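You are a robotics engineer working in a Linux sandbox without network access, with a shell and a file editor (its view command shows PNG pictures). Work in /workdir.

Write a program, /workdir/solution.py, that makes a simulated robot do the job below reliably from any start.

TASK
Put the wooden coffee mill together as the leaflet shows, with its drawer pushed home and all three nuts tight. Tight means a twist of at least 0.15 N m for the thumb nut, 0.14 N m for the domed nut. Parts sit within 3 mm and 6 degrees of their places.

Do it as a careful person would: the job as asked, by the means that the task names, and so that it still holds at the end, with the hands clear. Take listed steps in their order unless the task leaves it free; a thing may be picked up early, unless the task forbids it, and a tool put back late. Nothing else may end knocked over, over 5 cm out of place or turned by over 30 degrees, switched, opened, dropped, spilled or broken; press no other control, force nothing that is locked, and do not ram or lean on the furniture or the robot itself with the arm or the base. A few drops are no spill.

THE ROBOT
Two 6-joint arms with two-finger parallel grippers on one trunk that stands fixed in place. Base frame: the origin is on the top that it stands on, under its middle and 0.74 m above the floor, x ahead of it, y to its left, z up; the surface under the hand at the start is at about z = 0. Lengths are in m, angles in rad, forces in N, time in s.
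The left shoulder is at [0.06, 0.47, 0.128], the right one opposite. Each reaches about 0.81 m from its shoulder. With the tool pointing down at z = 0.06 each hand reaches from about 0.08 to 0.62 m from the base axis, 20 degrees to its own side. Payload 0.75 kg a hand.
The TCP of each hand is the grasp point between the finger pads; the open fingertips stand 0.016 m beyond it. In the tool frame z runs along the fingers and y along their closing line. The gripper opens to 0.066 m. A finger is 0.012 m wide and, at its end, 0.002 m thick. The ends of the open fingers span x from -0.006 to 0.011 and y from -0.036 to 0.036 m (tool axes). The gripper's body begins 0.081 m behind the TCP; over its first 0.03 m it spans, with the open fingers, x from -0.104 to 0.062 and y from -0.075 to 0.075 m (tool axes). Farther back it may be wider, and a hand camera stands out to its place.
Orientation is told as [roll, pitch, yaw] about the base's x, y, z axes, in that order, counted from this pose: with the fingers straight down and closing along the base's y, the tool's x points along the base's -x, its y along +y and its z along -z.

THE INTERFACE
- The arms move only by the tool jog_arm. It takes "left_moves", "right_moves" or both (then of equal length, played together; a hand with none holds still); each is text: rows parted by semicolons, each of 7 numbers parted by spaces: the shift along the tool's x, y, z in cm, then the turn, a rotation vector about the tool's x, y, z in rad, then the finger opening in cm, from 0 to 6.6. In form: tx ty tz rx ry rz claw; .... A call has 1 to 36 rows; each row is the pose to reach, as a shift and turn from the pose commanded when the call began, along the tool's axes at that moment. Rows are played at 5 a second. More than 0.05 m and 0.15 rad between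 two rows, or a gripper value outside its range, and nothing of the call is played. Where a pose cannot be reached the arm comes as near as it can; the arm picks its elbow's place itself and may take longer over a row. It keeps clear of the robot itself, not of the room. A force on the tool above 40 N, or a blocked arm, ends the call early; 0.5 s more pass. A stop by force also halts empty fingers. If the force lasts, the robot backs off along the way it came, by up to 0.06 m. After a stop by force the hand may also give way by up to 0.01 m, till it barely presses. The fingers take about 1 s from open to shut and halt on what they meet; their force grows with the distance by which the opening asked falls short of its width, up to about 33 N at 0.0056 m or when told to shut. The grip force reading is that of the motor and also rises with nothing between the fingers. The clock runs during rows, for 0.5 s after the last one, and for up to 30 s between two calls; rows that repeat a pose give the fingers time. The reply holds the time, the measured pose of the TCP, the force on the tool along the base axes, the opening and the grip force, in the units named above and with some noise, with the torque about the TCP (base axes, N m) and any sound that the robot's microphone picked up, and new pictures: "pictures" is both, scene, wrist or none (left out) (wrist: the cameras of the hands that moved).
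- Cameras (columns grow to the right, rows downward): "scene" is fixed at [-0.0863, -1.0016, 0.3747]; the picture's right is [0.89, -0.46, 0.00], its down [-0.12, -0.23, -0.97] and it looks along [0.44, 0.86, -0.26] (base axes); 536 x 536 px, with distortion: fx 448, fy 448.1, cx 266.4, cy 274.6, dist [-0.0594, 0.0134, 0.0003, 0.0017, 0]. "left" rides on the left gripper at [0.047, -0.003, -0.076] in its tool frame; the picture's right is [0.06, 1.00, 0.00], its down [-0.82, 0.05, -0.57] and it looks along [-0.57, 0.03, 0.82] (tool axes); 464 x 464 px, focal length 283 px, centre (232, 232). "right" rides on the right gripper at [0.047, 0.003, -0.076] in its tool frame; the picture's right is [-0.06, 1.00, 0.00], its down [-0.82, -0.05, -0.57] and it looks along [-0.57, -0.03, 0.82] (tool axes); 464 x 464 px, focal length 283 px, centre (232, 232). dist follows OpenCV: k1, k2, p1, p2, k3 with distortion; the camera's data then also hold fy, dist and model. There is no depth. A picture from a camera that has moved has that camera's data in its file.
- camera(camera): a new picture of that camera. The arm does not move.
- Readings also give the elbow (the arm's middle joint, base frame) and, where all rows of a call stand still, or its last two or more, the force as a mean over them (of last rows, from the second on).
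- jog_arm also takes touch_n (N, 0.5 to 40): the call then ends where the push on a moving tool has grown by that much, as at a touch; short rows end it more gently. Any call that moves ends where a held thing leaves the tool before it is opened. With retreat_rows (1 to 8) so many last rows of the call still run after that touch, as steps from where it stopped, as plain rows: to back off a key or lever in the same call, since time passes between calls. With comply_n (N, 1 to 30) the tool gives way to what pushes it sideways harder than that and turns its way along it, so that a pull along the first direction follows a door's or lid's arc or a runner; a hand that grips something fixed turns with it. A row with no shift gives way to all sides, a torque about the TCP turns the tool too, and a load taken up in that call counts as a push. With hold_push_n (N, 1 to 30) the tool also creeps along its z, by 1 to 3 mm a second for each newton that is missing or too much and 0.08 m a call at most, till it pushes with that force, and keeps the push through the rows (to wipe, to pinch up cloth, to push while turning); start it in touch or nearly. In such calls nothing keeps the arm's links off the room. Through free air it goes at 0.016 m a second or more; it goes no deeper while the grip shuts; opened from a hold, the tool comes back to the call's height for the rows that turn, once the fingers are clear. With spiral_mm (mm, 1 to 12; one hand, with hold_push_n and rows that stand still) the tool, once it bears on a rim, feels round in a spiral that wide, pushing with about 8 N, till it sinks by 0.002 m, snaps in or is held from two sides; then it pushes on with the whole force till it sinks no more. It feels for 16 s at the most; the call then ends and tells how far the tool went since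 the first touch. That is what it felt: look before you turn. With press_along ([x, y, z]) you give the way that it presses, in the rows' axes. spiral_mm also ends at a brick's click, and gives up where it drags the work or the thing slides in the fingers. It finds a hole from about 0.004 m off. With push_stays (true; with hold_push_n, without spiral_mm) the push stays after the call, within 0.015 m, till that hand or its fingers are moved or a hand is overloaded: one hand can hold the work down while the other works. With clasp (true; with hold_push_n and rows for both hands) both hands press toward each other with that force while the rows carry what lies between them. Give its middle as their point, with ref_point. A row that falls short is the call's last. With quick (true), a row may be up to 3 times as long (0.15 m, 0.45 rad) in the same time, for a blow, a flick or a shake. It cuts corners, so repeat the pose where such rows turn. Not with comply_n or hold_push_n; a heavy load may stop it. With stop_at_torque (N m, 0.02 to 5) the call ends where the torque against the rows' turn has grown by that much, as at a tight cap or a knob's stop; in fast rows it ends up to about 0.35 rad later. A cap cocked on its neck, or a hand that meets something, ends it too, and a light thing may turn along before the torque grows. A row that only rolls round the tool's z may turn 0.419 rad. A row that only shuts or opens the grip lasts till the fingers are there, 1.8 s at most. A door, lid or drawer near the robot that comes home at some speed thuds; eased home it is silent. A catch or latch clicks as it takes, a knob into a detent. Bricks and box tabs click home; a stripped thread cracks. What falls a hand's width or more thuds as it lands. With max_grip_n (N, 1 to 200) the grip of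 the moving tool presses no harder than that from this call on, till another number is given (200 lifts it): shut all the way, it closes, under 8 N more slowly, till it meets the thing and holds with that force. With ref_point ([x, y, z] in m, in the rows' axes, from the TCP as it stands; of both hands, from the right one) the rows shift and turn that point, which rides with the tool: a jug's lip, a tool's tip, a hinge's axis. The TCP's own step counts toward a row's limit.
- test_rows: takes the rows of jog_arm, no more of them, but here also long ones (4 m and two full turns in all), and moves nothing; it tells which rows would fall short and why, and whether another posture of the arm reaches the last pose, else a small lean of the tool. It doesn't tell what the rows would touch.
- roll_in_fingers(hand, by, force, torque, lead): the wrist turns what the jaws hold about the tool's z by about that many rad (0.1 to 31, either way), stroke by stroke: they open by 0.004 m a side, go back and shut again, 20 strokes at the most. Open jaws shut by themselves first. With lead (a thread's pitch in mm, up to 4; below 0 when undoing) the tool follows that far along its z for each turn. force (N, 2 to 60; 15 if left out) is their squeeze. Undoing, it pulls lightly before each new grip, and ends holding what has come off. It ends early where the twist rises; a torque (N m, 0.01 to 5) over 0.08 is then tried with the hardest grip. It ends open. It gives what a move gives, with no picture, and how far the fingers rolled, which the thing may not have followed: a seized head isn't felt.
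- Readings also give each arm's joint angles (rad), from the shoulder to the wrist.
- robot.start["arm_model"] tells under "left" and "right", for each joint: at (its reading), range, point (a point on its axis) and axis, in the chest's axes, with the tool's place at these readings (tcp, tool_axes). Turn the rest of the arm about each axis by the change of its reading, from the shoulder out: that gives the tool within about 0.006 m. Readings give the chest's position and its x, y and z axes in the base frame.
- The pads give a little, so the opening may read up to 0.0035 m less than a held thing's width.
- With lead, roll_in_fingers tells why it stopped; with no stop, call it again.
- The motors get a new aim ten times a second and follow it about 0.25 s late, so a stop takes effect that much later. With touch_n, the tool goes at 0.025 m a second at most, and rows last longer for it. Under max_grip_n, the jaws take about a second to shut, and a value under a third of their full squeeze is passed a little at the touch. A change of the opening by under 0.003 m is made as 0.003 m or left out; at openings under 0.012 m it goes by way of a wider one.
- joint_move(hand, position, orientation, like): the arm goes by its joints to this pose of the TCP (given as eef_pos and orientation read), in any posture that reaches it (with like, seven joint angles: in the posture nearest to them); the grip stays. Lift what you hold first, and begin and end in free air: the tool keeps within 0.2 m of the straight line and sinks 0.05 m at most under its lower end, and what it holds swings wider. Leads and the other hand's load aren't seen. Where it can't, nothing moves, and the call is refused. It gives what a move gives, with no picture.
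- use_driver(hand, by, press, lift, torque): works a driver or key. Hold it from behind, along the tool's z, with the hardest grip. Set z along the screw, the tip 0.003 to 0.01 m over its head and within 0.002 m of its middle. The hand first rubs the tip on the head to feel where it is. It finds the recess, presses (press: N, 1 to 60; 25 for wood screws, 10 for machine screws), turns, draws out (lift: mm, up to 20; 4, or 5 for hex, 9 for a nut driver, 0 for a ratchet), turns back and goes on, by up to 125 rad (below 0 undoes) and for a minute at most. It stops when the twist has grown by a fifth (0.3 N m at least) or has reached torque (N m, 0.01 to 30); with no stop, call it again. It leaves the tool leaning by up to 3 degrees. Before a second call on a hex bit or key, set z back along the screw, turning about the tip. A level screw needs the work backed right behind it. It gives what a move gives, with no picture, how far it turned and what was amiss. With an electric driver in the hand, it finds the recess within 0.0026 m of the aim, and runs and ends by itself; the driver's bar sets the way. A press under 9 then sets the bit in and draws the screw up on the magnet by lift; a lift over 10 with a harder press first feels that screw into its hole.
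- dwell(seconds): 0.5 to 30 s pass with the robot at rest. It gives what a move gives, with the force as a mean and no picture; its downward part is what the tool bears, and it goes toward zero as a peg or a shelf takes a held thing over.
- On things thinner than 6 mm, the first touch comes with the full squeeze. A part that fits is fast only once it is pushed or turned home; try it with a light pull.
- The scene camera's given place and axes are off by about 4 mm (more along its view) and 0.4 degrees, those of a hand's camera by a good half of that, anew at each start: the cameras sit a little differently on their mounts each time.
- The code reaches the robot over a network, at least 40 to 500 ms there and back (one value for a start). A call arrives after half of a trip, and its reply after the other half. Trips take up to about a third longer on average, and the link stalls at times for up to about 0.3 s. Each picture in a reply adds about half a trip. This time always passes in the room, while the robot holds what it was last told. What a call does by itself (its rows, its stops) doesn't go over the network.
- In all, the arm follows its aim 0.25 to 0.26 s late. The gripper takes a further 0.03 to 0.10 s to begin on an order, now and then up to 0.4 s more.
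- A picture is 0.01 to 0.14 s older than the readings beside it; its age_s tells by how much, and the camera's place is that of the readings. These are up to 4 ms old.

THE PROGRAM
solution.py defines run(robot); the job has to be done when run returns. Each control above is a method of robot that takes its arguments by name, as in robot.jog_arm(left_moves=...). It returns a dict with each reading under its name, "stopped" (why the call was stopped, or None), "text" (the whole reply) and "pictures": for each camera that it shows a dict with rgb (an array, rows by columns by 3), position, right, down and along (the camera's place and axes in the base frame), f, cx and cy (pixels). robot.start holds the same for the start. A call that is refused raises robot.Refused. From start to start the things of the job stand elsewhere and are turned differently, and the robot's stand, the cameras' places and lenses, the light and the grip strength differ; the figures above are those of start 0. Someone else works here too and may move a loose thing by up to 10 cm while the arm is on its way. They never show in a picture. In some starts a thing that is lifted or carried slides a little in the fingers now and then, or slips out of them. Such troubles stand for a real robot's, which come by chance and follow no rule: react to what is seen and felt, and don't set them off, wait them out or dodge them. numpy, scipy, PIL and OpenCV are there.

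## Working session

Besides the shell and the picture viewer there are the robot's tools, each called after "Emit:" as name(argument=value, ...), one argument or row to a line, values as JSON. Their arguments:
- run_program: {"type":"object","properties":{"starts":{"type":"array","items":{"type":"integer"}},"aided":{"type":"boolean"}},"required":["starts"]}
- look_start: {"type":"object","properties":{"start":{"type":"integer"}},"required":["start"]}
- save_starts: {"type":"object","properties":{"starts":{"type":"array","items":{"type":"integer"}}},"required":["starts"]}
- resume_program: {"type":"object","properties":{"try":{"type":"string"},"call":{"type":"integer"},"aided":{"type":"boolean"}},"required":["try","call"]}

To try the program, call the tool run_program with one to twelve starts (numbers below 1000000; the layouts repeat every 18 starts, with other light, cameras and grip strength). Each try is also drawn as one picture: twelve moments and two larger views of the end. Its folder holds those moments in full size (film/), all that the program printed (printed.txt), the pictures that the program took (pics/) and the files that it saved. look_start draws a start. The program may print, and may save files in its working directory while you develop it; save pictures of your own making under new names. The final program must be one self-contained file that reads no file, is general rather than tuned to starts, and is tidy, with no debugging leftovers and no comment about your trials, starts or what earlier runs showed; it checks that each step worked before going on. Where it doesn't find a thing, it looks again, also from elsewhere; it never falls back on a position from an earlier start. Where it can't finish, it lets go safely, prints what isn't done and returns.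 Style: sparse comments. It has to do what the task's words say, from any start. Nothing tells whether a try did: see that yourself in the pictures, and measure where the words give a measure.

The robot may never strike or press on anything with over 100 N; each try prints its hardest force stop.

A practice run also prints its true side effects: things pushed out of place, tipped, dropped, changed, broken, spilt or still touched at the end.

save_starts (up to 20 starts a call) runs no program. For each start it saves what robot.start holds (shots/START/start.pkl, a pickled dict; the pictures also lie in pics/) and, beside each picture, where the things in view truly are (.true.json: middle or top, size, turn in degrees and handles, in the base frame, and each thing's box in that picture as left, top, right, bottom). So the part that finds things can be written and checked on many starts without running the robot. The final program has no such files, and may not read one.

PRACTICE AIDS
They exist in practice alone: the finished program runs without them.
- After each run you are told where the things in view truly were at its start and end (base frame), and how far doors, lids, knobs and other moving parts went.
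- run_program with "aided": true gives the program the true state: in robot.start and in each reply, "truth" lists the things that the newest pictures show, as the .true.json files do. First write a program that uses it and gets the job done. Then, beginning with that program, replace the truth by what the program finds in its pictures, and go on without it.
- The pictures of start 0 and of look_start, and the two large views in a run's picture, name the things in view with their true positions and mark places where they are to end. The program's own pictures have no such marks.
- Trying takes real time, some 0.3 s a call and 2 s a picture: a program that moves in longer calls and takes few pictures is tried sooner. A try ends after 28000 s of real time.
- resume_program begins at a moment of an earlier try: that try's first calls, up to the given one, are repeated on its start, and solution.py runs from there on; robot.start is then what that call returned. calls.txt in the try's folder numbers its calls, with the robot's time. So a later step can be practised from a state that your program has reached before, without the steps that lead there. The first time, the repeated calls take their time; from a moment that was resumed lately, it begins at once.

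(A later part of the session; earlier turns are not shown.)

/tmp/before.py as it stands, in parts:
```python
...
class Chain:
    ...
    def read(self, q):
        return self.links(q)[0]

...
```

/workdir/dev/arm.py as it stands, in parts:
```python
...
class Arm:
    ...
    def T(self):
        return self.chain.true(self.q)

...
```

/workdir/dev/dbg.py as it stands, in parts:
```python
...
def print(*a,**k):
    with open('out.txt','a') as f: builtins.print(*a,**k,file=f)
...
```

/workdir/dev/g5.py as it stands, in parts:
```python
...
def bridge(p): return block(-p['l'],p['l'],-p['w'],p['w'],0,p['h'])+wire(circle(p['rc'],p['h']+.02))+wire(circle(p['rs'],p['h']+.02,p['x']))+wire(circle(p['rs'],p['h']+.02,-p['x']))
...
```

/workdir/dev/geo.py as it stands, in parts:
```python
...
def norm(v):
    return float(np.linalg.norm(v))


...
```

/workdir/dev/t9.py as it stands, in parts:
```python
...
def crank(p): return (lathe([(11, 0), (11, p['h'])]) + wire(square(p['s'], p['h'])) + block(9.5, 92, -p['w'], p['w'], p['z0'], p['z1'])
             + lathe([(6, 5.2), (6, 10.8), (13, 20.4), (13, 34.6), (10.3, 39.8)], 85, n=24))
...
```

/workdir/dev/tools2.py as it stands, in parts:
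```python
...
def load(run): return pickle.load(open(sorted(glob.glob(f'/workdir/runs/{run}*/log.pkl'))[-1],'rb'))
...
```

Emit:
run_program(
  starts=[200,201,202,203,204,205,206,207,208,209,210,211],
)

```text
start 200: the program ran to its end; ended at 1549 s after 652 calls; force stops 0; side effects: none; picture: runs/047_start200/film.png
truly, at the start (base frame, m): mill box middle [0.267, 0.027, 0.077], turned -93.0 degrees; grounds drawer middle [0.275, 0.358, 0.031], turned -97.0 degrees; burr ring middle [0.392, 0.359, 0.027], turned -97.0 degrees; burr shaft middle [0.365, 0.261, 0.075], turned -97.0 degrees; brass hopper middle [0.23, 0.228, 0.027], turned -97.0 degrees; shaft bridge middle [0.417, -0.299, 0.026], turned -87.0 degrees; notched collar middle [0.302, -0.395, 0.015], turned -87.0 degrees; mill crank middle [0.339, -0.296, 0.04], turned -87.0 degrees; domed nut middle [0.239, -0.348, 0.02], turned -87.0 degrees; thumb nut middle [0.243, -0.228, 0.016], turned -87.0 degrees; thumb nut middle [0.246, -0.288, 0.016], turned -87.0 degrees; mill fittings board middle [0.327, -0.304, 0.011], turned -87.0 degrees; mill parts board middle [0.308, 0.288, 0.012], turned -97.0 degrees; box mill leaflet middle [0.617, -0.387, 0.133], turned -88.0 degrees
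truly, at the end (base frame, m): mill box middle [0.267, -0.056, 0.077], turned -95.0 degrees; grounds drawer middle [0.247, -0.055, 0.031], turned -95.0 degrees; burr ring middle [0.269, -0.056, 0.092], turned -147.0 degrees; burr shaft middle [0.268, -0.057, 0.117], turned -104.0 degrees; brass hopper middle [0.269, -0.056, 0.116], turned -112.0 degrees; shaft bridge middle [0.268, -0.056, 0.138], turned -95.0 degrees; notched collar middle [0.268, -0.057, 0.154], turned -11.0 degrees; mill crank middle [0.265, -0.101, 0.177], turned -94.0 degrees; domed nut middle [0.268, -0.057, 0.179], turned 154.0 degrees; thumb nut middle [0.272, -0.006, 0.147], turned -82.0 degrees; thumb nut middle [0.263, -0.105, 0.147], turned -64.0 degrees; mill parts board middle [0.308, 0.289, 0.012], turned -97.0 degrees; mill fittings board middle [0.327, -0.304, 0.011], turned -87.0 degrees; box mill leaflet middle [0.617, -0.387, 0.133], turned -88.0 degrees
Trouble with the bridge: the bridge slipped out of the fingers.
Trouble with the domed nut: the domed nut slipped out of the fingers.
The mill is together.

start 201: the program ran to its end; ended at 1347 s after 596 calls; force stops 0; side effects: none; picture: runs/047_start201/film.png
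truly, at the start (base frame, m): mill box middle [0.233, -0.046, 0.077], turned -118.0 degrees; grounds drawer middle [0.274, 0.339, 0.031], turned -88.0 degrees; burr ring middle [0.389, 0.358, 0.027], turned -88.0 degrees; burr shaft middle [0.378, 0.258, 0.075], turned -88.0 degrees; shaft bridge middle [0.415, -0.28, 0.026], turned -90.0 degrees; notched collar middle [0.295, -0.37, 0.015], turned -90.0 degrees; mill crank middle [0.337, -0.274, 0.04], turned -90.0 degrees; domed nut middle [0.235, -0.32, 0.02], turned -90.0 degrees; thumb nut middle [0.245, -0.2, 0.016], turned -90.0 degrees; thumb nut middle [0.245, -0.26, 0.016], turned -90.0 degrees; mill fittings board middle [0.325, -0.28, 0.011], turned -90.0 degrees; mill parts board middle [0.317, 0.275, 0.012], turned -88.0 degrees; box mill leaflet middle [0.601, -0.395, 0.133], turned -90.0 degrees
truly, at the end (base frame, m): mill box middle [0.234, -0.055, 0.077], turned -131.0 degrees; grounds drawer middle [0.22, -0.041, 0.031], turned -131.0 degrees; burr ring middle [0.236, -0.055, 0.092], turned -161.0 degrees; burr shaft middle [0.235, -0.056, 0.117], turned -141.0 degrees; brass hopper middle [0.236, -0.055, 0.116], turned -130.0 degrees; shaft bridge middle [0.235, -0.056, 0.138], turned -132.0 degrees; notched collar middle [0.234, -0.057, 0.154], turned -48.0 degrees; mill crank middle [0.206, -0.09, 0.177], turned -131.0 degrees; domed nut middle [0.234, -0.057, 0.179], turned 138.0 degrees; thumb nut middle [0.202, -0.093, 0.147], turned -105.0 degrees; thumb nut middle [0.268, -0.018, 0.147], turned -91.0 degrees; mill fittings board middle [0.325, -0.28, 0.011], turned -90.0 degrees; mill parts board middle [0.317, 0.275, 0.012], turned -88.0 degrees; box mill leaflet middle [0.601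, -0.395, 0.133], turned -90.0 degrees
The mill is together.

start 202: the program ran to its end; ended at 1740 s after 814 calls; force stops 0; side effects: none; picture: runs/047_start202/film.png
truly, at the start (base frame, m): mill box middle [0.227, -0.039, 0.077], turned -83.0 degrees; grounds drawer middle [0.275, 0.27, 0.031], turned -85.0 degrees; burr ring middle [0.389, 0.296, 0.027], turned -85.0 degrees; burr shaft middle [0.383, 0.195, 0.075], turned -85.0 degrees; brass hopper middle [0.259, 0.133, 0.027], turned -85.0 degrees; shaft bridge middle [0.415, -0.33, 0.026], turned -90.0 degrees; notched collar middle [0.295, -0.42, 0.015], turned -90.0 degrees; mill crank middle [0.337, -0.324, 0.04], turned -90.0 degrees; thumb nut middle [0.245, -0.25, 0.016], turned -90.0 degrees; thumb nut middle [0.245, -0.31, 0.016], turned -90.0 degrees; box mill leaflet middle [0.581, -0.419, 0.133], turned -92.0 degrees; mill fittings board middle [0.325, -0.33, 0.011], turned -90.0 degrees; mill parts board middle [0.322, 0.209, 0.012], turned -85.0 degrees
truly, at the end (base frame, m): mill box middle [0.242, -0.072, 0.077], turned -103.0 degrees; grounds drawer middle [0.222, -0.069, 0.031], turned -103.0 degrees; burr ring middle [0.242, -0.073, 0.092], turned -142.0 degrees; burr shaft middle [0.243, -0.074, 0.117], turned -113.0 degrees; brass hopper middle [0.242, -0.073, 0.116], turned -73.0 degrees; shaft bridge middle [0.243, -0.073, 0.138], turned -102.0 degrees; notched collar middle [0.243, -0.074, 0.154], turned -19.0 degrees; mill crank middle [0.233, -0.117, 0.177], turned -103.0 degrees; domed nut middle [0.243, -0.074, 0.178], turned -171.0 degrees; thumb nut middle [0.232, -0.121, 0.147], turned -60.0 degrees; thumb nut middle [0.254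, -0.024, 0.147], turned -119.0 degrees; mill fittings board middle [0.325, -0.33, 0.011], turned -90.0 degrees; mill parts board middle [0.319, 0.209, 0.012], turned -85.0 degrees; box mill leaflet middle [0.581, -0.419, 0.133], turned -92.0 degrees
truly, parts that move: pink cake box right front ear turns from 90 (shut) to 0 (open) degrees: -0 at the start, -0 to -0 on the way, -0 at the end; pink cake box front wall turns from 90 (shut) to 0 (open) degrees: 0 at the start, 0 to 0 on the way, 0 at the end; pink cake box left front ear turns from 90 (shut) to 0 (open) degrees: -0 at the start, -0 to -0 on the way, -0 at the end
The mill is together.

start 203: the program ran to its end; ended at 1422 s after 613 calls; force stops 0; side effects: none; picture: runs/047_start203/film.png
truly, at the start (base frame, m): mill box middle [0.259, -0.094, 0.077], turned -92.0 degrees; grounds drawer middle [0.28, 0.267, 0.031], turned -90.0 degrees; burr ring middle [0.396, 0.282, 0.027], turned -90.0 degrees; burr shaft middle [0.381, 0.182, 0.075], turned -90.0 degrees; brass hopper middle [0.251, 0.132, 0.027], turned -90.0 degrees; shaft bridge middle [0.413, -0.354, 0.026], turned -98.0 degrees; notched collar middle [0.282, -0.427, 0.015], turned -98.0 degrees; mill crank middle [0.336, -0.337, 0.04], turned -98.0 degrees; domed nut middle [0.229, -0.37, 0.02], turned -98.0 degrees; thumb nut middle [0.255, -0.252, 0.016], turned -98.0 degrees; thumb nut middle [0.247, -0.312, 0.016], turned -98.0 degrees; mill fittings board middle [0.324, -0.342, 0.011], turned -98.0 degrees; box mill leaflet middle [0.598, -0.437, 0.133], turned -91.0 degrees; mill parts board middle [0.321, 0.202, 0.012], turned -90.0 degrees
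truly, at the end (base frame, m): mill box middle [0.257, -0.083, 0.077], turned -95.0 degrees; grounds drawer middle [0.236, -0.082, 0.031], turned -95.0 degrees; burr ring middle [0.258, -0.083, 0.092], turned -141.0 degrees; burr shaft middle [0.257, -0.084, 0.117], turned -104.0 degrees; brass hopper middle [0.259, -0.083, 0.116], turned -124.0 degrees; shaft bridge middle [0.258, -0.084, 0.138], turned -95.0 degrees; notched collar middle [0.257, -0.084, 0.154], turned -10.0 degrees; mill crank middle [0.254, -0.128, 0.178], turned -94.0 degrees; domed nut middle [0.258, -0.084, 0.178], turned 172.0 degrees; thumb nut middle [0.262, -0.034, 0.147], turned -61.0 degrees; thumb nut middle [0.253, -0.133, 0.147], turned -60.0 degrees; mill fittings board middle [0.324, -0.342, 0.011], turned -98.0 degrees; mill parts board middle [0.321, 0.203, 0.012], turned -90.0 degrees; box mill leaflet middle [0.598, -0.437, 0.133], turned -91.0 degrees
The mill is together.

start 204: the program ran to its end; ended at 1458 s after 625 calls; force stops 0; side effects: none; picture: runs/047_start204/film.png
truly, at the start (base frame, m): mill box middle [0.256, -0.089, 0.077], turned -55.0 degrees; grounds drawer middle [0.276, 0.276, 0.031], turned -92.0 degrees; burr ring middle [0.393, 0.288, 0.027], turned -92.0 degrees; burr shaft middle [0.375, 0.188, 0.075], turned -92.0 degrees; brass hopper middle [0.243, 0.142, 0.027], turned -92.0 degrees; shaft bridge middle [0.416, -0.319, 0.026], turned -86.0 degrees; notched collar middle [0.303, -0.417, 0.015], turned -86.0 degrees; mill crank middle [0.338, -0.318, 0.04], turned -86.0 degrees; domed nut middle [0.239, -0.371, 0.02], turned -86.0 degrees; thumb nut middle [0.241, -0.25, 0.016], turned -86.0 degrees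; thumb nut middle [0.245, -0.31, 0.016], turned -86.0 degrees; mill fittings board middle [0.327, -0.325, 0.011], turned -86.0 degrees; box mill leaflet middle [0.626, -0.394, 0.133], turned -85.0 degrees; mill parts board middle [0.315, 0.21, 0.012], turned -92.0 degrees
truly, at the end (base frame, m): mill box middle [0.261, -0.059, 0.077], turned -79.0 degrees; grounds drawer middle [0.242, -0.062, 0.031], turned -79.0 degrees; burr ring middle [0.262, -0.06, 0.092], turned -111.0 degrees; burr shaft middle [0.263, -0.06, 0.117], turned -178.0 degrees; brass hopper middle [0.262, -0.06, 0.116], turned -152.0 degrees; shaft bridge middle [0.262, -0.06, 0.138], turned -79.0 degrees; notched collar middle [0.263, -0.061, 0.154], turned -85.0 degrees; mill crank middle [0.272, -0.103, 0.178], turned -78.0 degrees; domed nut middle [0.263, -0.061, 0.178], turned 169.0 degrees; thumb nut middle [0.253, -0.01, 0.147], turned 55.0 degrees; thumb nut middle [0.272, -0.108, 0.147], turned -47.0 degrees; mill fittings board middle [0.327, -0.325, 0.011], turned -86.0 degrees; mill parts board middle [0.315, 0.21, 0.012], turned -92.0 degrees; box mill leaflet middle [0.626, -0.394, 0.133], turned -85.0 degrees
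Trouble with the burr ring: the left fingers missed their hold.
The mill is together.

start 205: the program ran to its end; ended at 1451 s after 609 calls; force stops 0; side effects: none; picture: runs/047_start205/film.png
truly, at the start (base frame, m): mill box middle [0.22, -0.016, 0.077], turned -119.0 degrees; grounds drawer middle [0.287, 0.319, 0.031], turned -97.0 degrees; burr ring middle [0.404, 0.319, 0.027], turned -97.0 degrees; burr shaft middle [0.377, 0.222, 0.075], turned -97.0 degrees; brass hopper middle [0.242, 0.189, 0.027], turned -97.0 degrees; shaft bridge middle [0.416, -0.29, 0.026], turned -93.0 degrees; notched collar middle [0.291, -0.373, 0.015], turned -93.0 degrees; mill crank middle [0.339, -0.279, 0.04], turned -93.0 degrees; domed nut middle [0.234, -0.32, 0.02], turned -93.0 degrees; thumb nut middle [0.251, -0.201, 0.016], turned -93.0 degrees; thumb nut middle [0.247, -0.261, 0.016], turned -93.0 degrees; mill fittings board middle [0.326, -0.285, 0.011], turned -93.0 degrees; mill parts board middle [0.32, 0.249, 0.012], turned -97.0 degrees; box mill leaflet middle [0.627, -0.386, 0.133], turned -91.0 degrees
truly, at the end (base frame, m): mill box middle [0.222, -0.044, 0.077], turned -129.0 degrees; grounds drawer middle [0.207, -0.03, 0.031], turned -129.0 degrees; burr ring middle [0.223, -0.044, 0.092], turned -150.0 degrees; burr shaft middle [0.222, -0.044, 0.117], turned -139.0 degrees; brass hopper middle [0.223, -0.044, 0.116], turned -158.0 degrees; shaft bridge middle [0.223, -0.045, 0.138], turned -129.0 degrees; notched collar middle [0.222, -0.045, 0.154], turned -45.0 degrees; mill crank middle [0.195, -0.079, 0.178], turned -129.0 degrees; domed nut middle [0.222, -0.045, 0.178], turned 108.0 degrees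; thumb nut middle [0.254, -0.005, 0.147], turned -122.0 degrees; thumb nut middle [0.191, -0.083, 0.147], turned -92.0 degrees; mill fittings board middle [0.326, -0.285, 0.011], turned -93.0 degrees; mill parts board middle [0.32, 0.249, 0.012], turned -97.0 degrees; box mill leaflet middle [0.627, -0.386, 0.133], turned -91.0 degrees
The mill is together.

start 206: the program ran to its end; ended at 1496 s after 602 calls; force stops 0; side effects: none; picture: runs/047_start206/film.png
truly, at the start (base frame, m): mill box middle [0.268, -0.11, 0.077], turned -74.0 degrees; grounds drawer middle [0.29, 0.278, 0.031], turned -109.0 degrees; burr ring middle [0.405, 0.255, 0.027], turned -109.0 degrees; burr shaft middle [0.358, 0.165, 0.075], turned -109.0 degrees; brass hopper middle [0.219, 0.16, 0.027], turned -109.0 degrees; shaft bridge middle [0.415, -0.368, 0.026], turned -93.0 degrees; notched collar middle [0.291, -0.453, 0.015], turned -93.0 degrees; mill crank middle [0.338, -0.358, 0.04], turned -93.0 degrees; domed nut middle [0.234, -0.4, 0.02], turned -93.0 degrees; thumb nut middle [0.249, -0.281, 0.016], turned -93.0 degrees; thumb nut middle [0.246, -0.341, 0.016], turned -93.0 degrees; mill fittings board middle [0.325, -0.364, 0.011], turned -93.0 degrees; mill parts board middle [0.308, 0.204, 0.012], turned -109.0 degrees; box mill leaflet middle [0.582, -0.412, 0.133], turned -92.0 degrees
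truly, at the end (base frame, m): mill box middle [0.269, -0.084, 0.077], turned -81.0 degrees; grounds drawer middle [0.249, -0.086, 0.031], turned -81.0 degrees; burr ring middle [0.27, -0.084, 0.092], turned -157.0 degrees; burr shaft middle [0.27, -0.084, 0.117], turned 179.0 degrees; brass hopper middle [0.269, -0.084, 0.116], turned -105.0 degrees; shaft bridge middle [0.271, -0.084, 0.138], turned -80.0 degrees; notched collar middle [0.271, -0.085, 0.154], turned 2.0 degrees; mill crank middle [0.277, -0.127, 0.178], turned -81.0 degrees; domed nut middle [0.271, -0.084, 0.178], turned 173.0 degrees; thumb nut middle [0.262, -0.034, 0.147], turned -41.0 degrees; thumb nut middle [0.278, -0.133, 0.147], turned -26.0 degrees; mill fittings board middle [0.325, -0.364, 0.011], turned -93.0 degrees; mill parts board middle [0.307, 0.204, 0.012], turned -109.0 degrees; box mill leaflet middle [0.582, -0.412, 0.133], turned -92.0 degrees
The mill is together.

start 207: the program ran to its end; ended at 1456 s after 674 calls; force stops 0; side effects: none; picture: runs/047_start207/film.png
truly, at the start (base frame, m): mill box middle [0.226, -0.077, 0.077], turned -65.0 degrees; grounds drawer middle [0.28, 0.3, 0.031], turned -94.0 degrees; burr ring middle [0.397, 0.307, 0.027], turned -94.0 degrees; burr shaft middle [0.375, 0.208, 0.075], turned -94.0 degrees; brass hopper middle [0.241, 0.168, 0.027], turned -94.0 degrees; shaft bridge middle [0.417, -0.332, 0.026], turned -82.0 degrees; notched collar middle [0.311, -0.438, 0.015], turned -82.0 degrees; mill crank middle [0.339, -0.337, 0.04], turned -82.0 degrees; domed nut middle [0.244, -0.397, 0.02], turned -82.0 degrees; thumb nut middle [0.237, -0.277, 0.016], turned -82.0 degrees; thumb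 nut middle [0.246, -0.336, 0.016], turned -82.0 degrees; mill fittings board middle [0.328, -0.345, 0.011], turned -82.0 degrees; box mill leaflet middle [0.62, -0.388, 0.133], turned -87.0 degrees; mill parts board middle [0.316, 0.233, 0.012], turned -94.0 degrees
truly, at the end (base frame, m): mill box middle [0.266, -0.059, 0.077], turned -67.0 degrees; grounds drawer middle [0.247, -0.066, 0.031], turned -67.0 degrees; burr ring middle [0.267, -0.059, 0.092], turned -132.0 degrees; burr shaft middle [0.267, -0.059, 0.117], turned -167.0 degrees; brass hopper middle [0.268, -0.059, 0.116], turned -143.0 degrees; shaft bridge middle [0.267, -0.058, 0.138], turned -67.0 degrees; notched collar middle [0.267, -0.06, 0.154], turned 14.0 degrees; mill crank middle [0.284, -0.1, 0.178], turned -68.0 degrees; domed nut middle [0.267, -0.059, 0.178], turned 44.0 degrees; thumb nut middle [0.286, -0.104, 0.147], turned -76.0 degrees; thumb nut middle [0.247, -0.012, 0.147], turned 5.0 degrees; mill fittings board middle [0.328, -0.345, 0.011], turned -82.0 degrees; mill parts board middle [0.316, 0.233, 0.012], turned -94.0 degrees; box mill leaflet middle [0.62, -0.388, 0.133], turned -87.0 degrees
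Trouble with the drawer: the left hand cannot reach there.
Trouble with the domed nut: the left hand was stopped: out of reach.
The mill is together.

start 208: the program ran to its end; ended at 1348 s after 622 calls; force stops 0; side effects: none; picture: runs/047_start208/film.png
truly, at the start (base frame, m): mill box middle [0.265, -0.102, 0.077], turned -121.0 degrees; grounds drawer middle [0.282, 0.316, 0.031], turned -107.0 degrees; burr ring middle [0.397, 0.297, 0.027], turned -107.0 degrees; burr shaft middle [0.354, 0.205, 0.075], turned -107.0 degrees; brass hopper middle [0.215, 0.195, 0.027], turned -107.0 degrees; shaft bridge middle [0.418, -0.357, 0.026], turned -91.0 degrees; notched collar middle [0.296, -0.445, 0.015], turned -91.0 degrees; mill crank middle [0.34, -0.349, 0.04], turned -91.0 degrees; domed nut middle [0.237, -0.394, 0.02], turned -91.0 degrees; thumb nut middle [0.249, -0.274, 0.016], turned -91.0 degrees; thumb nut middle [0.248, -0.334, 0.016], turned -91.0 degrees; mill fittings board middle [0.328, -0.355, 0.011], turned -91.0 degrees; box mill leaflet middle [0.614, -0.397, 0.133], turned -86.0 degrees; mill parts board middle [0.303, 0.242, 0.012], turned -107.0 degrees
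truly, at the end (base frame, m): mill box middle [0.264, -0.074, 0.077], turned -124.0 degrees; grounds drawer middle [0.248, -0.062, 0.031], turned -124.0 degrees; burr ring middle [0.265, -0.075, 0.092], turned 173.0 degrees; burr shaft middle [0.264, -0.076, 0.117], turned -135.0 degrees; brass hopper middle [0.264, -0.075, 0.116], turned -142.0 degrees; shaft bridge middle [0.265, -0.076, 0.138], turned -124.0 degrees; notched collar middle [0.264, -0.076, 0.154], turned -46.0 degrees; mill crank middle [0.239, -0.112, 0.177], turned -124.0 degrees; domed nut middle [0.264, -0.077, 0.179], turned 134.0 degrees; thumb nut middle [0.293, -0.033, 0.147], turned -116.0 degrees; thumb nut middle [0.237, -0.116, 0.147], turned -68.0 degrees; mill fittings board middle [0.328, -0.355, 0.011], turned -91.0 degrees; mill parts board middle [0.302, 0.242, 0.012], turned -107.0 degrees; box mill leaflet middle [0.614, -0.397, 0.133], turned -86.0 degrees
The mill is together.

start 209: the program ran to its end; ended at 1309 s after 604 calls; force stops 0; side effects: none; picture: runs/047_start209/film.png
truly, at the start (base frame, m): mill box middle [0.271, -0.033, 0.077], turned -71.0 degrees; grounds drawer middle [0.276, 0.304, 0.031], turned -90.0 degrees; burr ring middle [0.392, 0.319, 0.027], turned -90.0 degrees; burr shaft middle [0.376, 0.219, 0.075], turned -90.0 degrees; brass hopper middle [0.246, 0.169, 0.027], turned -90.0 degrees; shaft bridge middle [0.418, -0.334, 0.026], turned -86.0 degrees; notched collar middle [0.305, -0.433, 0.015], turned -86.0 degrees; mill crank middle [0.34, -0.334, 0.04], turned -86.0 degrees; domed nut middle [0.241, -0.387, 0.02], turned -86.0 degrees; thumb nut middle [0.243, -0.267, 0.016], turned -86.0 degrees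; thumb nut middle [0.247, -0.327, 0.016], turned -86.0 degrees; mill parts board middle [0.316, 0.239, 0.012], turned -90.0 degrees; mill fittings board middle [0.328, -0.341, 0.011], turned -86.0 degrees; box mill leaflet middle [0.623, -0.385, 0.133], turned -85.0 degrees
truly, at the end (base frame, m): mill box middle [0.273, -0.038, 0.077], turned -76.0 degrees; grounds drawer middle [0.254, -0.042, 0.031], turned -76.0 degrees; burr ring middle [0.275, -0.038, 0.092], turned -137.0 degrees; burr shaft middle [0.274, -0.039, 0.117], turned -175.0 degrees; brass hopper middle [0.275, -0.038, 0.116], turned -136.0 degrees; shaft bridge middle [0.274, -0.038, 0.138], turned -76.0 degrees; notched collar middle [0.274, -0.039, 0.154], turned -81.0 degrees; mill crank middle [0.286, -0.081, 0.177], turned -75.0 degrees; domed nut middle [0.274, -0.039, 0.179], turned 176.0 degrees; thumb nut middle [0.262, 0.011, 0.147], turned -89.0 degrees; thumb nut middle [0.286, -0.086, 0.147], turned -45.0 degrees; mill fittings board middle [0.328, -0.341, 0.011], turned -86.0 degrees; mill parts board middle [0.316, 0.24, 0.012], turned -90.0 degrees; box mill leaflet middle [0.623, -0.385, 0.133], turned -85.0 degrees
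The mill is together.

start 210: the program ran to its end; ended at 1407 s after 605 calls; force stops 0; side effects: none; picture: runs/047_start210/film.png
truly, at the start (base frame, m): mill box middle [0.227, -0.045, 0.077], turned -72.0 degrees; grounds drawer middle [0.273, 0.272, 0.031], turned -90.0 degrees; burr ring middle [0.389, 0.287, 0.027], turned -90.0 degrees; burr shaft middle [0.374, 0.187, 0.075], turned -90.0 degrees; shaft bridge middle [0.415, -0.332, 0.026], turned -90.0 degrees; notched collar middle [0.295, -0.421, 0.015], turned -90.0 degrees; mill crank middle [0.337, -0.325, 0.04], turned -90.0 degrees; domed nut middle [0.235, -0.371, 0.02], turned -90.0 degrees; thumb nut middle [0.246, -0.251, 0.016], turned -90.0 degrees; thumb nut middle [0.245, -0.311, 0.016], turned -90.0 degrees; mill fittings board middle [0.325, -0.331, 0.011], turned -90.0 degrees; box mill leaflet middle [0.604, -0.401, 0.133], turned -98.0 degrees; mill parts board middle [0.314, 0.207, 0.012], turned -90.0 degrees
truly, at the end (base frame, m): mill box middle [0.267, -0.073, 0.077], turned -74.0 degrees; grounds drawer middle [0.247, -0.077, 0.031], turned -74.0 degrees; burr ring middle [0.268, -0.073, 0.092], turned -137.0 degrees; burr shaft middle [0.268, -0.073, 0.117], turned -172.0 degrees; brass hopper middle [0.268, -0.072, 0.116], turned -116.0 degrees; shaft bridge middle [0.268, -0.073, 0.138], turned -74.0 degrees; notched collar middle [0.268, -0.074, 0.154], turned -79.0 degrees; mill crank middle [0.281, -0.115, 0.178], turned -72.0 degrees; domed nut middle [0.268, -0.074, 0.178], turned 175.0 degrees; thumb nut middle [0.254, -0.024, 0.147], turned -34.0 degrees; thumb nut middle [0.282, -0.12, 0.147], turned -34.0 degrees; mill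 fittings board middle [0.325, -0.331, 0.011], turned -90.0 degrees; mill parts board middle [0.313, 0.209, 0.012], turned -90.0 degrees; box mill leaflet middle [0.604, -0.401, 0.133], turned -98.0 degrees
Trouble with the drawer: the drawer is not where it was.
The mill is together.

start 211: the program ran to its end; ended at 1786 s after 724 calls; force stops 0; side effects: none; picture: runs/047_start211/film.png
truly, at the start (base frame, m): mill box middle [0.243, -0.061, 0.077], turned -63.0 degrees; grounds drawer middle [0.279, 0.27, 0.031], turned -90.0 degrees; burr ring middle [0.395, 0.285, 0.027], turned -90.0 degrees; burr shaft middle [0.38, 0.185, 0.075], turned -90.0 degrees; shaft bridge middle [0.415, -0.33, 0.026], turned -90.0 degrees; notched collar middle [0.295, -0.42, 0.015], turned -90.0 degrees; mill crank middle [0.337, -0.324, 0.04], turned -90.0 degrees; domed nut middle [0.235, -0.37, 0.02], turned -90.0 degrees; thumb nut middle [0.245, -0.25, 0.016], turned -90.0 degrees; thumb nut middle [0.245, -0.31, 0.016], turned -90.0 degrees; box mill leaflet middle [0.612, -0.407, 0.133], turned -93.0 degrees; mill fittings board middle [0.325, -0.33, 0.011], turned -90.0 degrees; mill parts board middle [0.32, 0.205, 0.012], turned -90.0 degrees
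truly, at the end (base frame, m): mill box middle [0.271, -0.065, 0.077], turned -76.0 degrees; grounds drawer middle [0.251, -0.069, 0.031], turned -76.0 degrees; burr ring middle [0.272, -0.065, 0.092], turned -139.0 degrees; burr shaft middle [0.272, -0.065, 0.117], turned -85.0 degrees; brass hopper middle [0.272, -0.066, 0.116], turned -93.0 degrees; shaft bridge middle [0.272, -0.065, 0.138], turned -76.0 degrees; notched collar middle [0.272, -0.066, 0.153], turned -90.0 degrees; mill crank middle [0.283, -0.107, 0.178], turned -76.0 degrees; domed nut middle [0.272, -0.065, 0.178], turned 176.0 degrees; thumb nut middle [0.26, -0.017, 0.147], turned -35.0 degrees; thumb nut middle [0.284, -0.114, 0.147], turned -53.0 degrees; mill fittings board middle [0.325, -0.33, 0.011], turned -90.0 degrees; mill parts board middle [0.319, 0.205, 0.012], turned -90.0 degrees; box mill leaflet middle [0.612, -0.407, 0.133], turned -93.0 degrees
Trouble with the burr ring: the burr ring slipped out of the fingers.
Trouble with the crank: the crank slipped out of the fingers.
Trouble with the crank: the crank slipped out of the fingers.
The mill is together.
```

```bash
cd /workdir; ls runs/047_start207; cat runs/047_start207/printed.txt | cut -c1-200; cat > dev/z1.py <<'E'
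import numpy as np,sys
# per start: box x y yaw | drawer x y z yaw | ring | shaft | hopper | bridge(x y z yaw) | collar | crank(x y z yaw) | dome | nut | nut   (mm, degrees)
def judge(text):
    for line in text.strip().split('\n'):
        s,rest=line.split(':'); P=[np.array(p.split(),float) for p in rest.split('|')]
        bx,by,yaw=P[0]; a=np.radians(yaw); R=np.array([[np.cos(a),np.sin(a)],[-np.sin(a),np.cos(a)]])
        want=[(0,-20,31),(0,1,92),(0,1,117),(0,1,116),(0,1,138),(0,1,154),(43.5,1,178),(0,1,178),None,None]
        d=[];t=[]
        for p,w in zip(P[1:],want):
            l=np.r_[R@(p[:2]-(bx,by)),p[2]]
            d.append(np.linalg.norm(l-(w or (np.sign(l[0])*50,1,147))))
            if len(p)>3: t.append(abs((p[3]-yaw+90)%180-90))
        print(s,'worst %.1f mm'%max(d),np.round(d,1),'turns',t)
E
python3 - <<'E'
exec(open('/workdir/dev/z1.py').read())
judge('''
200: 267 -56 -95|247 -55 31 -95|269 -56 92|268 -57 117|269 -56 116|268 -56 138 -95|268 -57 154|265 -101 177 -94|268 -57 179|272 -6 147|263 -105 147
201: 234 -55 -131|220 -41 31 -131|236 -55 92|235 -56 117|236 -55 116|235 -56 138 -132|234 -57 154|206 -90 177 -131|234 -57 179|202 -93 147|268 -18 147
202: 242 -72 -103|222 -69 31 -103|242 -73 92|243 -74 117|242 -73 116|243 -73 138 -102|243 -74 154|233 -117 177 -103|243 -74 178|232 -121 147|254 -24 147
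203: 257 -83 -95|236 -82 31 -95|258 -83 92|257 -84 117|259 -83 116|258 -84 138 -95|257 -84 154|254 -128 178 -94|258 -84 178|262 -34 147|253 -133 147
204: 261 -59 -79|242 -62 31 -79|262 -60 92|263 -60 117|262 -60 116|262 -60 138 -79|263 -61 154|272 -103 178 -78|263 -61 178|253 -10 147|272 -108 147
205: 222 -44 -129|207 -30 31 -129|223 -44 92|222 -44 117|223 -44 116|223 -45 138 -129|222 -45 154|195 -79 178 -129|222 -45 178|254 -5 147|191 -83 147
206: 269 -84 -81|249 -86 31 -81|270 -84 92|270 -84 117|269 -84 116|271 -84 138 -80|271 -85 154|277 -127 178 -81|271 -84 178|262 -34 147|278 -133 147
207: 266 -59 -67|247 -66 31 -67|267 -59 92|267 -59 117|268 -59 116|267 -58 138 -67|267 -60 154|284 -100 178 -68|267 -59 178|286 -104 147|247 -12 147
208: 264 -74 -124|248 -62 31 -124|265 -75 92|264 -76 117|264 -75 116|265 -76 138 -124|264 -76 154|239 -112 177 -124|264 -77 179|293 -33 147|237 -116 147
209: 273 -38 -76|254 -42 31 -76|275 -38 92|274 -39 117|275 -38 116|274 -38 138 -76|274 -39 154|286 -81 177 -75|274 -39 179|262 11 147|286 -86 147
210: 267 -73 -74|247 -77 31 -74|268 -73 92|268 -73 117|268 -72 116|268 -73 138 -74|268 -74 154|281 -115 178 -72|268 -74 178|254 -24 147|282 -120 147
211: 271 -65 -76|251 -69 31 -76|272 -65 92|272 -65 117|272 -66 116|272 -65 138 -76|272 -66 153|283 -107 178 -76|272 -65 178|260 -17 147|284 -114 147
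''')
E
```

```text
calls.txt
film
film.png
pics
printed.txt
solution.py
Trouble with the drawer: the left hand cannot reach there.
Trouble with the domed nut: the left hand was stopped: out of reach.
The mill is together.
200 worst 2.0 mm [0.7 1.  0.9 1.  0.1 0.9 2.  1.4 0.4 1.1] turns [np.float64(0.0), np.float64(0.0), np.float64(1.0)]
201 worst 1.8 mm [1.4 1.4 0.4 1.4 0.4 1.5 1.8 1.8 0.4 0.4] turns [np.float64(0.0), np.float64(1.0), np.float64(0.0)]
202 worst 2.6 mm [1.6 1.2 1.8 1.2 0.8 1.8 2.6 1.8 0.3 0.5] turns [np.float64(0.0), np.float64(1.0), np.float64(0.0)]
203 worst 1.6 mm [1.3 0.1 1.4 1.  0.9 1.4 1.6 0.9 0.8 0.6] turns [np.float64(0.0), np.float64(0.0), np.float64(1.0)]
204 worst 2.4 mm [1.  1.2 1.6 1.2 1.2 2.4 2.3 2.4 0.6 0.5] turns [np.float64(0.0), np.float64(0.0), np.float64(1.0)]
205 worst 1.5 mm [1.5 0.7 1.  0.7 0.4 0.9 0.7 0.9 0.8 0.6] turns [np.float64(0.0), np.float64(0.0), np.float64(0.0)]
206 worst 1.5 mm [1.2 0.2 0.2 1.  1.  1.5 0.3 1.  0.5 0.3] turns [np.float64(0.0), np.float64(1.0), np.float64(0.0)]
207 worst 1.4 mm [1.  0.4 0.4 1.1 0.6 1.4 1.4 0.4 0.8 0.7] turns [np.float64(0.0), np.float64(0.0), np.float64(1.0)]
208 worst 2.8 mm [1.  0.5 1.7 0.9 1.5 1.7 2.3 2.8 0.2 0.1] turns [np.float64(0.0), np.float64(0.0), np.float64(0.0)]
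209 worst 2.1 mm [0.9 1.1 1.2 1.1 0.2 1.2 2.1 1.6 0.3 0.3] turns [np.float64(0.0), np.float64(0.0), np.float64(1.0)]
210 worst 1.7 mm [1.7 0.3 0.3 0.7 0.3 1.3 1.1 1.3 0.7 0.8] turns [np.float64(0.0), np.float64(0.0), np.float64(2.0)]
211 worst 1.6 mm [1.  0.2 0.2 1.2 0.2 1.6 0.5 0.2 0.8 0.7] turns [np.float64(0.0), np.float64(0.0), np.float64(0.0)]
```

View /workdir/runs/047_start207/film.png

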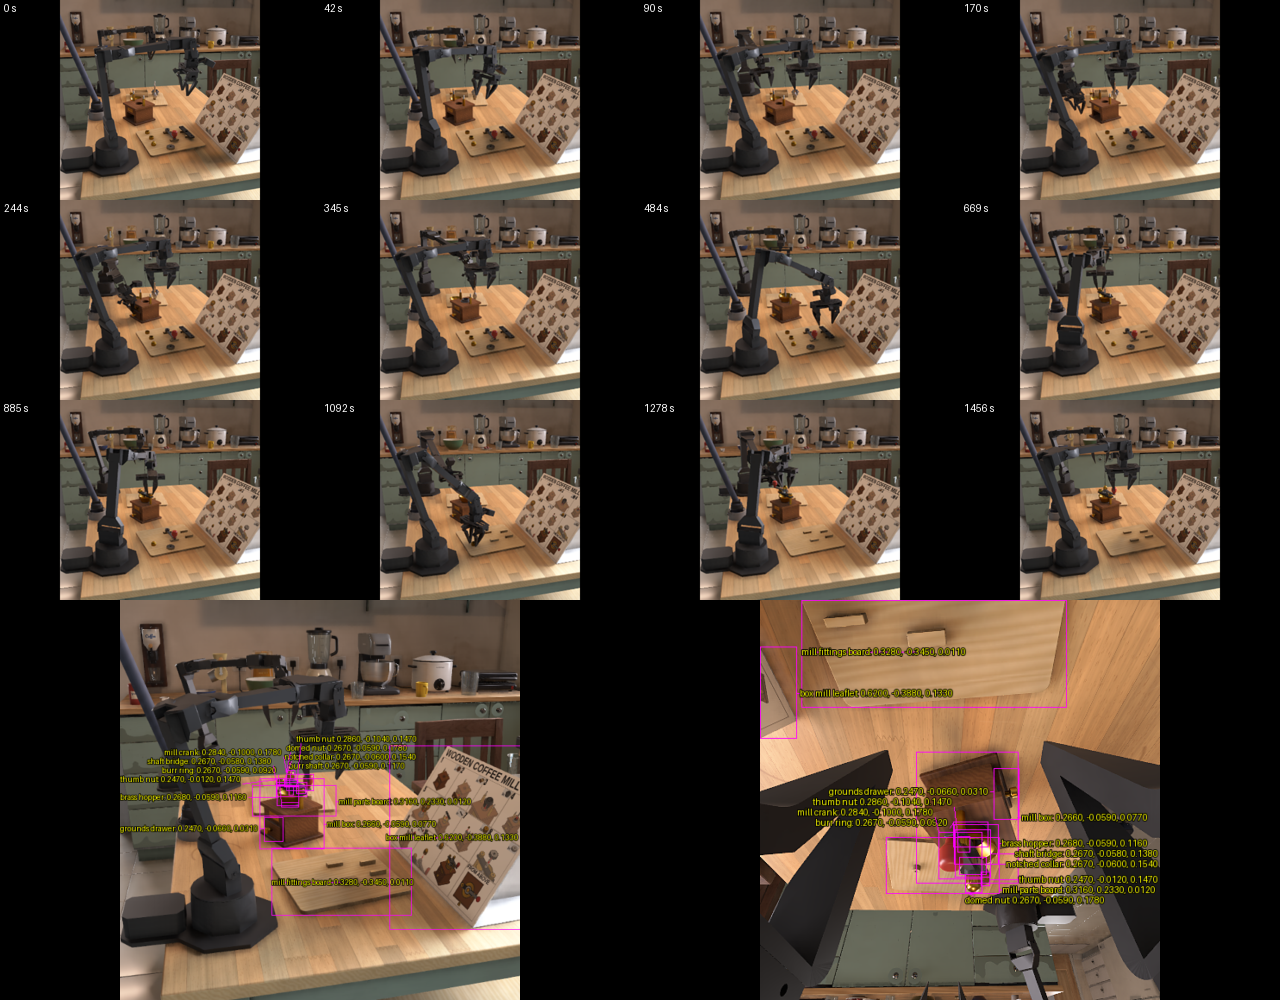

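```bash
cd /workdir; export OMP_NUM_THREADS=1; cat > dev/z2.py <<'E'
import pickle,glob,numpy as np,sys
np.set_printoptions(precision=2,suppress=True,linewidth=200)
rows={}
for f in sorted(sum((glob.glob(f'/workdir/runs/{r}*/log.pkl') for r in sys.argv[1:]),[])):
    d=pickle.load(open(f,'rb'))
    if 'done9' not in d['states']: continue
    last=[r for c,k,r in d['log'] if r.get('truth')][-1]; T={t['name']:t for t in last['truth']}
    if 'mill box' not in T: continue
    b=T['mill box']; a=np.radians(b['yaw']); R=np.array([[np.cos(a),np.sin(a),0],[-np.sin(a),np.cos(a),0],[0,0,1]])
    for n in ('grounds drawer','burr ring','burr shaft','brass hopper','shaft bridge','notched collar','mill crank','domed nut'):
        if n in T: rows.setdefault(n,[]).append(np.r_[R@(np.array(T[n]['centre'])-(*b['centre'][:2],0))*1000,T[n]['tilt']])
for n,r in rows.items(): r=np.array(r); print('%-15s'%n,len(r),'mean',r.mean(0),'std',r.std(0),'max',r.max(0),'min',r.min(0))
print(last['truth'][0])
E
python3 dev/z2.py 042 043 044
```

```text
grounds drawer  27 mean [ -0.13 -19.94  31.     0.  ] std [1.04 0.37 0.   0.  ] max [  1.57 -19.1   31.     0.  ] min [ -1.55 -20.97  31.     0.  ]
burr ring       27 mean [ 0.27  1.36 92.    0.  ] std [0.57 0.53 0.   0.  ] max [ 1.19  2.23 92.    0.  ] min [-1.2  0.1 92.   0. ]
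burr shaft      27 mean [  0.67   1.11 117.     0.78] std [0.55 0.39 0.   0.42] max [  1.98   2.11 117.     1.  ] min [ -0.1    0.37 117.     0.  ]
brass hopper    27 mean [  0.24   1.65 116.     0.  ] std [0.74 0.67 0.   0.  ] max [  1.48   2.83 116.     0.  ] min [ -1.48   0.1  116.     0.  ]
shaft bridge    27 mean [  0.36   1.38 137.96   0.  ] std [0.45 0.6  0.19 0.  ] max [  1.36   2.24 138.     0.  ] min [ -0.49   0.   137.     0.  ]
notched collar  27 mean [  1.31   1.45 153.96   0.78] std [0.54 0.44 0.19 0.42] max [  2.7    2.13 154.     1.  ] min [ -0.07   0.55 153.     0.  ]
mill crank      27 mean [ 44.73   1.81 177.63   0.78] std [0.63 0.77 0.48 0.42] max [ 45.99   3.38 178.     1.  ] min [ 43.66   0.52 177.     0.  ]
domed nut       27 mean [  1.45   1.28 178.3    0.78] std [0.57 0.49 0.46 0.42] max [  2.7    2.08 179.     1.  ] min [ -0.1    0.24 178.     0.  ]
{'name': 'mill box', 'centre': [0.262, -0.083, 0.077], 'size': [0.132, 0.134, 0.153], 'yaw': -96.0, 'tilt': 0, 'foot_top_z': [0.0, 0.153]}
```

```bash
cd /workdir && cmp solution.py dev/final_047.py && echo same && wc -l solution.py && python3 -m py_compile solution.py && echo compiles && grep -nE "open\(|pickle|np\.load|imread|imwrite|truth|\.save" solution.py | head; grep -nE "#" solution.py | head -40; ls runs | tail -20
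```

```text
same
2071 solution.py
compiles
364:# Shapes are in mm, with the origin at the middle of the underside. The mill's drawer side is -y.
667:    # One-sigma errors: joint offsets, give under gravity, shift and turn of the foot, and of the camera mount.
1917:        # The wrist is straightened in the plane of the arm, where it cannot flip.
044_start131
045_start128
045_start133
045_start135
046_start136
046_start137
046_start138
046_start139
047_start200
047_start201
047_start202
047_start203
047_start204
047_start205
047_start206
047_start207
047_start208
047_start209
047_start210
047_start211
```

```bash
cd /workdir && for d in runs/047_*; do echo "== $d"; cat $d/printed.txt 2>/dev/null | head -20; done
```

```text
== runs/047_start200
Trouble with the bridge: the bridge slipped out of the fingers.
Trouble with the domed nut: the domed nut slipped out of the fingers.
The mill is together.
== runs/047_start201
The mill is together.
== runs/047_start202
The mill is together.
== runs/047_start203
The mill is together.
== runs/047_start204
Trouble with the burr ring: the left fingers missed their hold.
The mill is together.
== runs/047_start205
The mill is together.
== runs/047_start206
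The mill is together.
== runs/047_start207
Trouble with the drawer: the left hand cannot reach there.
Trouble with the domed nut: the left hand was stopped: out of reach.
The mill is together.
== runs/047_start208
The mill is together.
== runs/047_start209
The mill is together.
== runs/047_start210
Trouble with the drawer: the drawer is not where it was.
The mill is together.
== runs/047_start211
Trouble with the burr ring: the burr ring slipped out of the fingers.
Trouble with the crank: the crank slipped out of the fingers.
Trouble with the crank: the crank slipped out of the fingers.
The mill is together.
```

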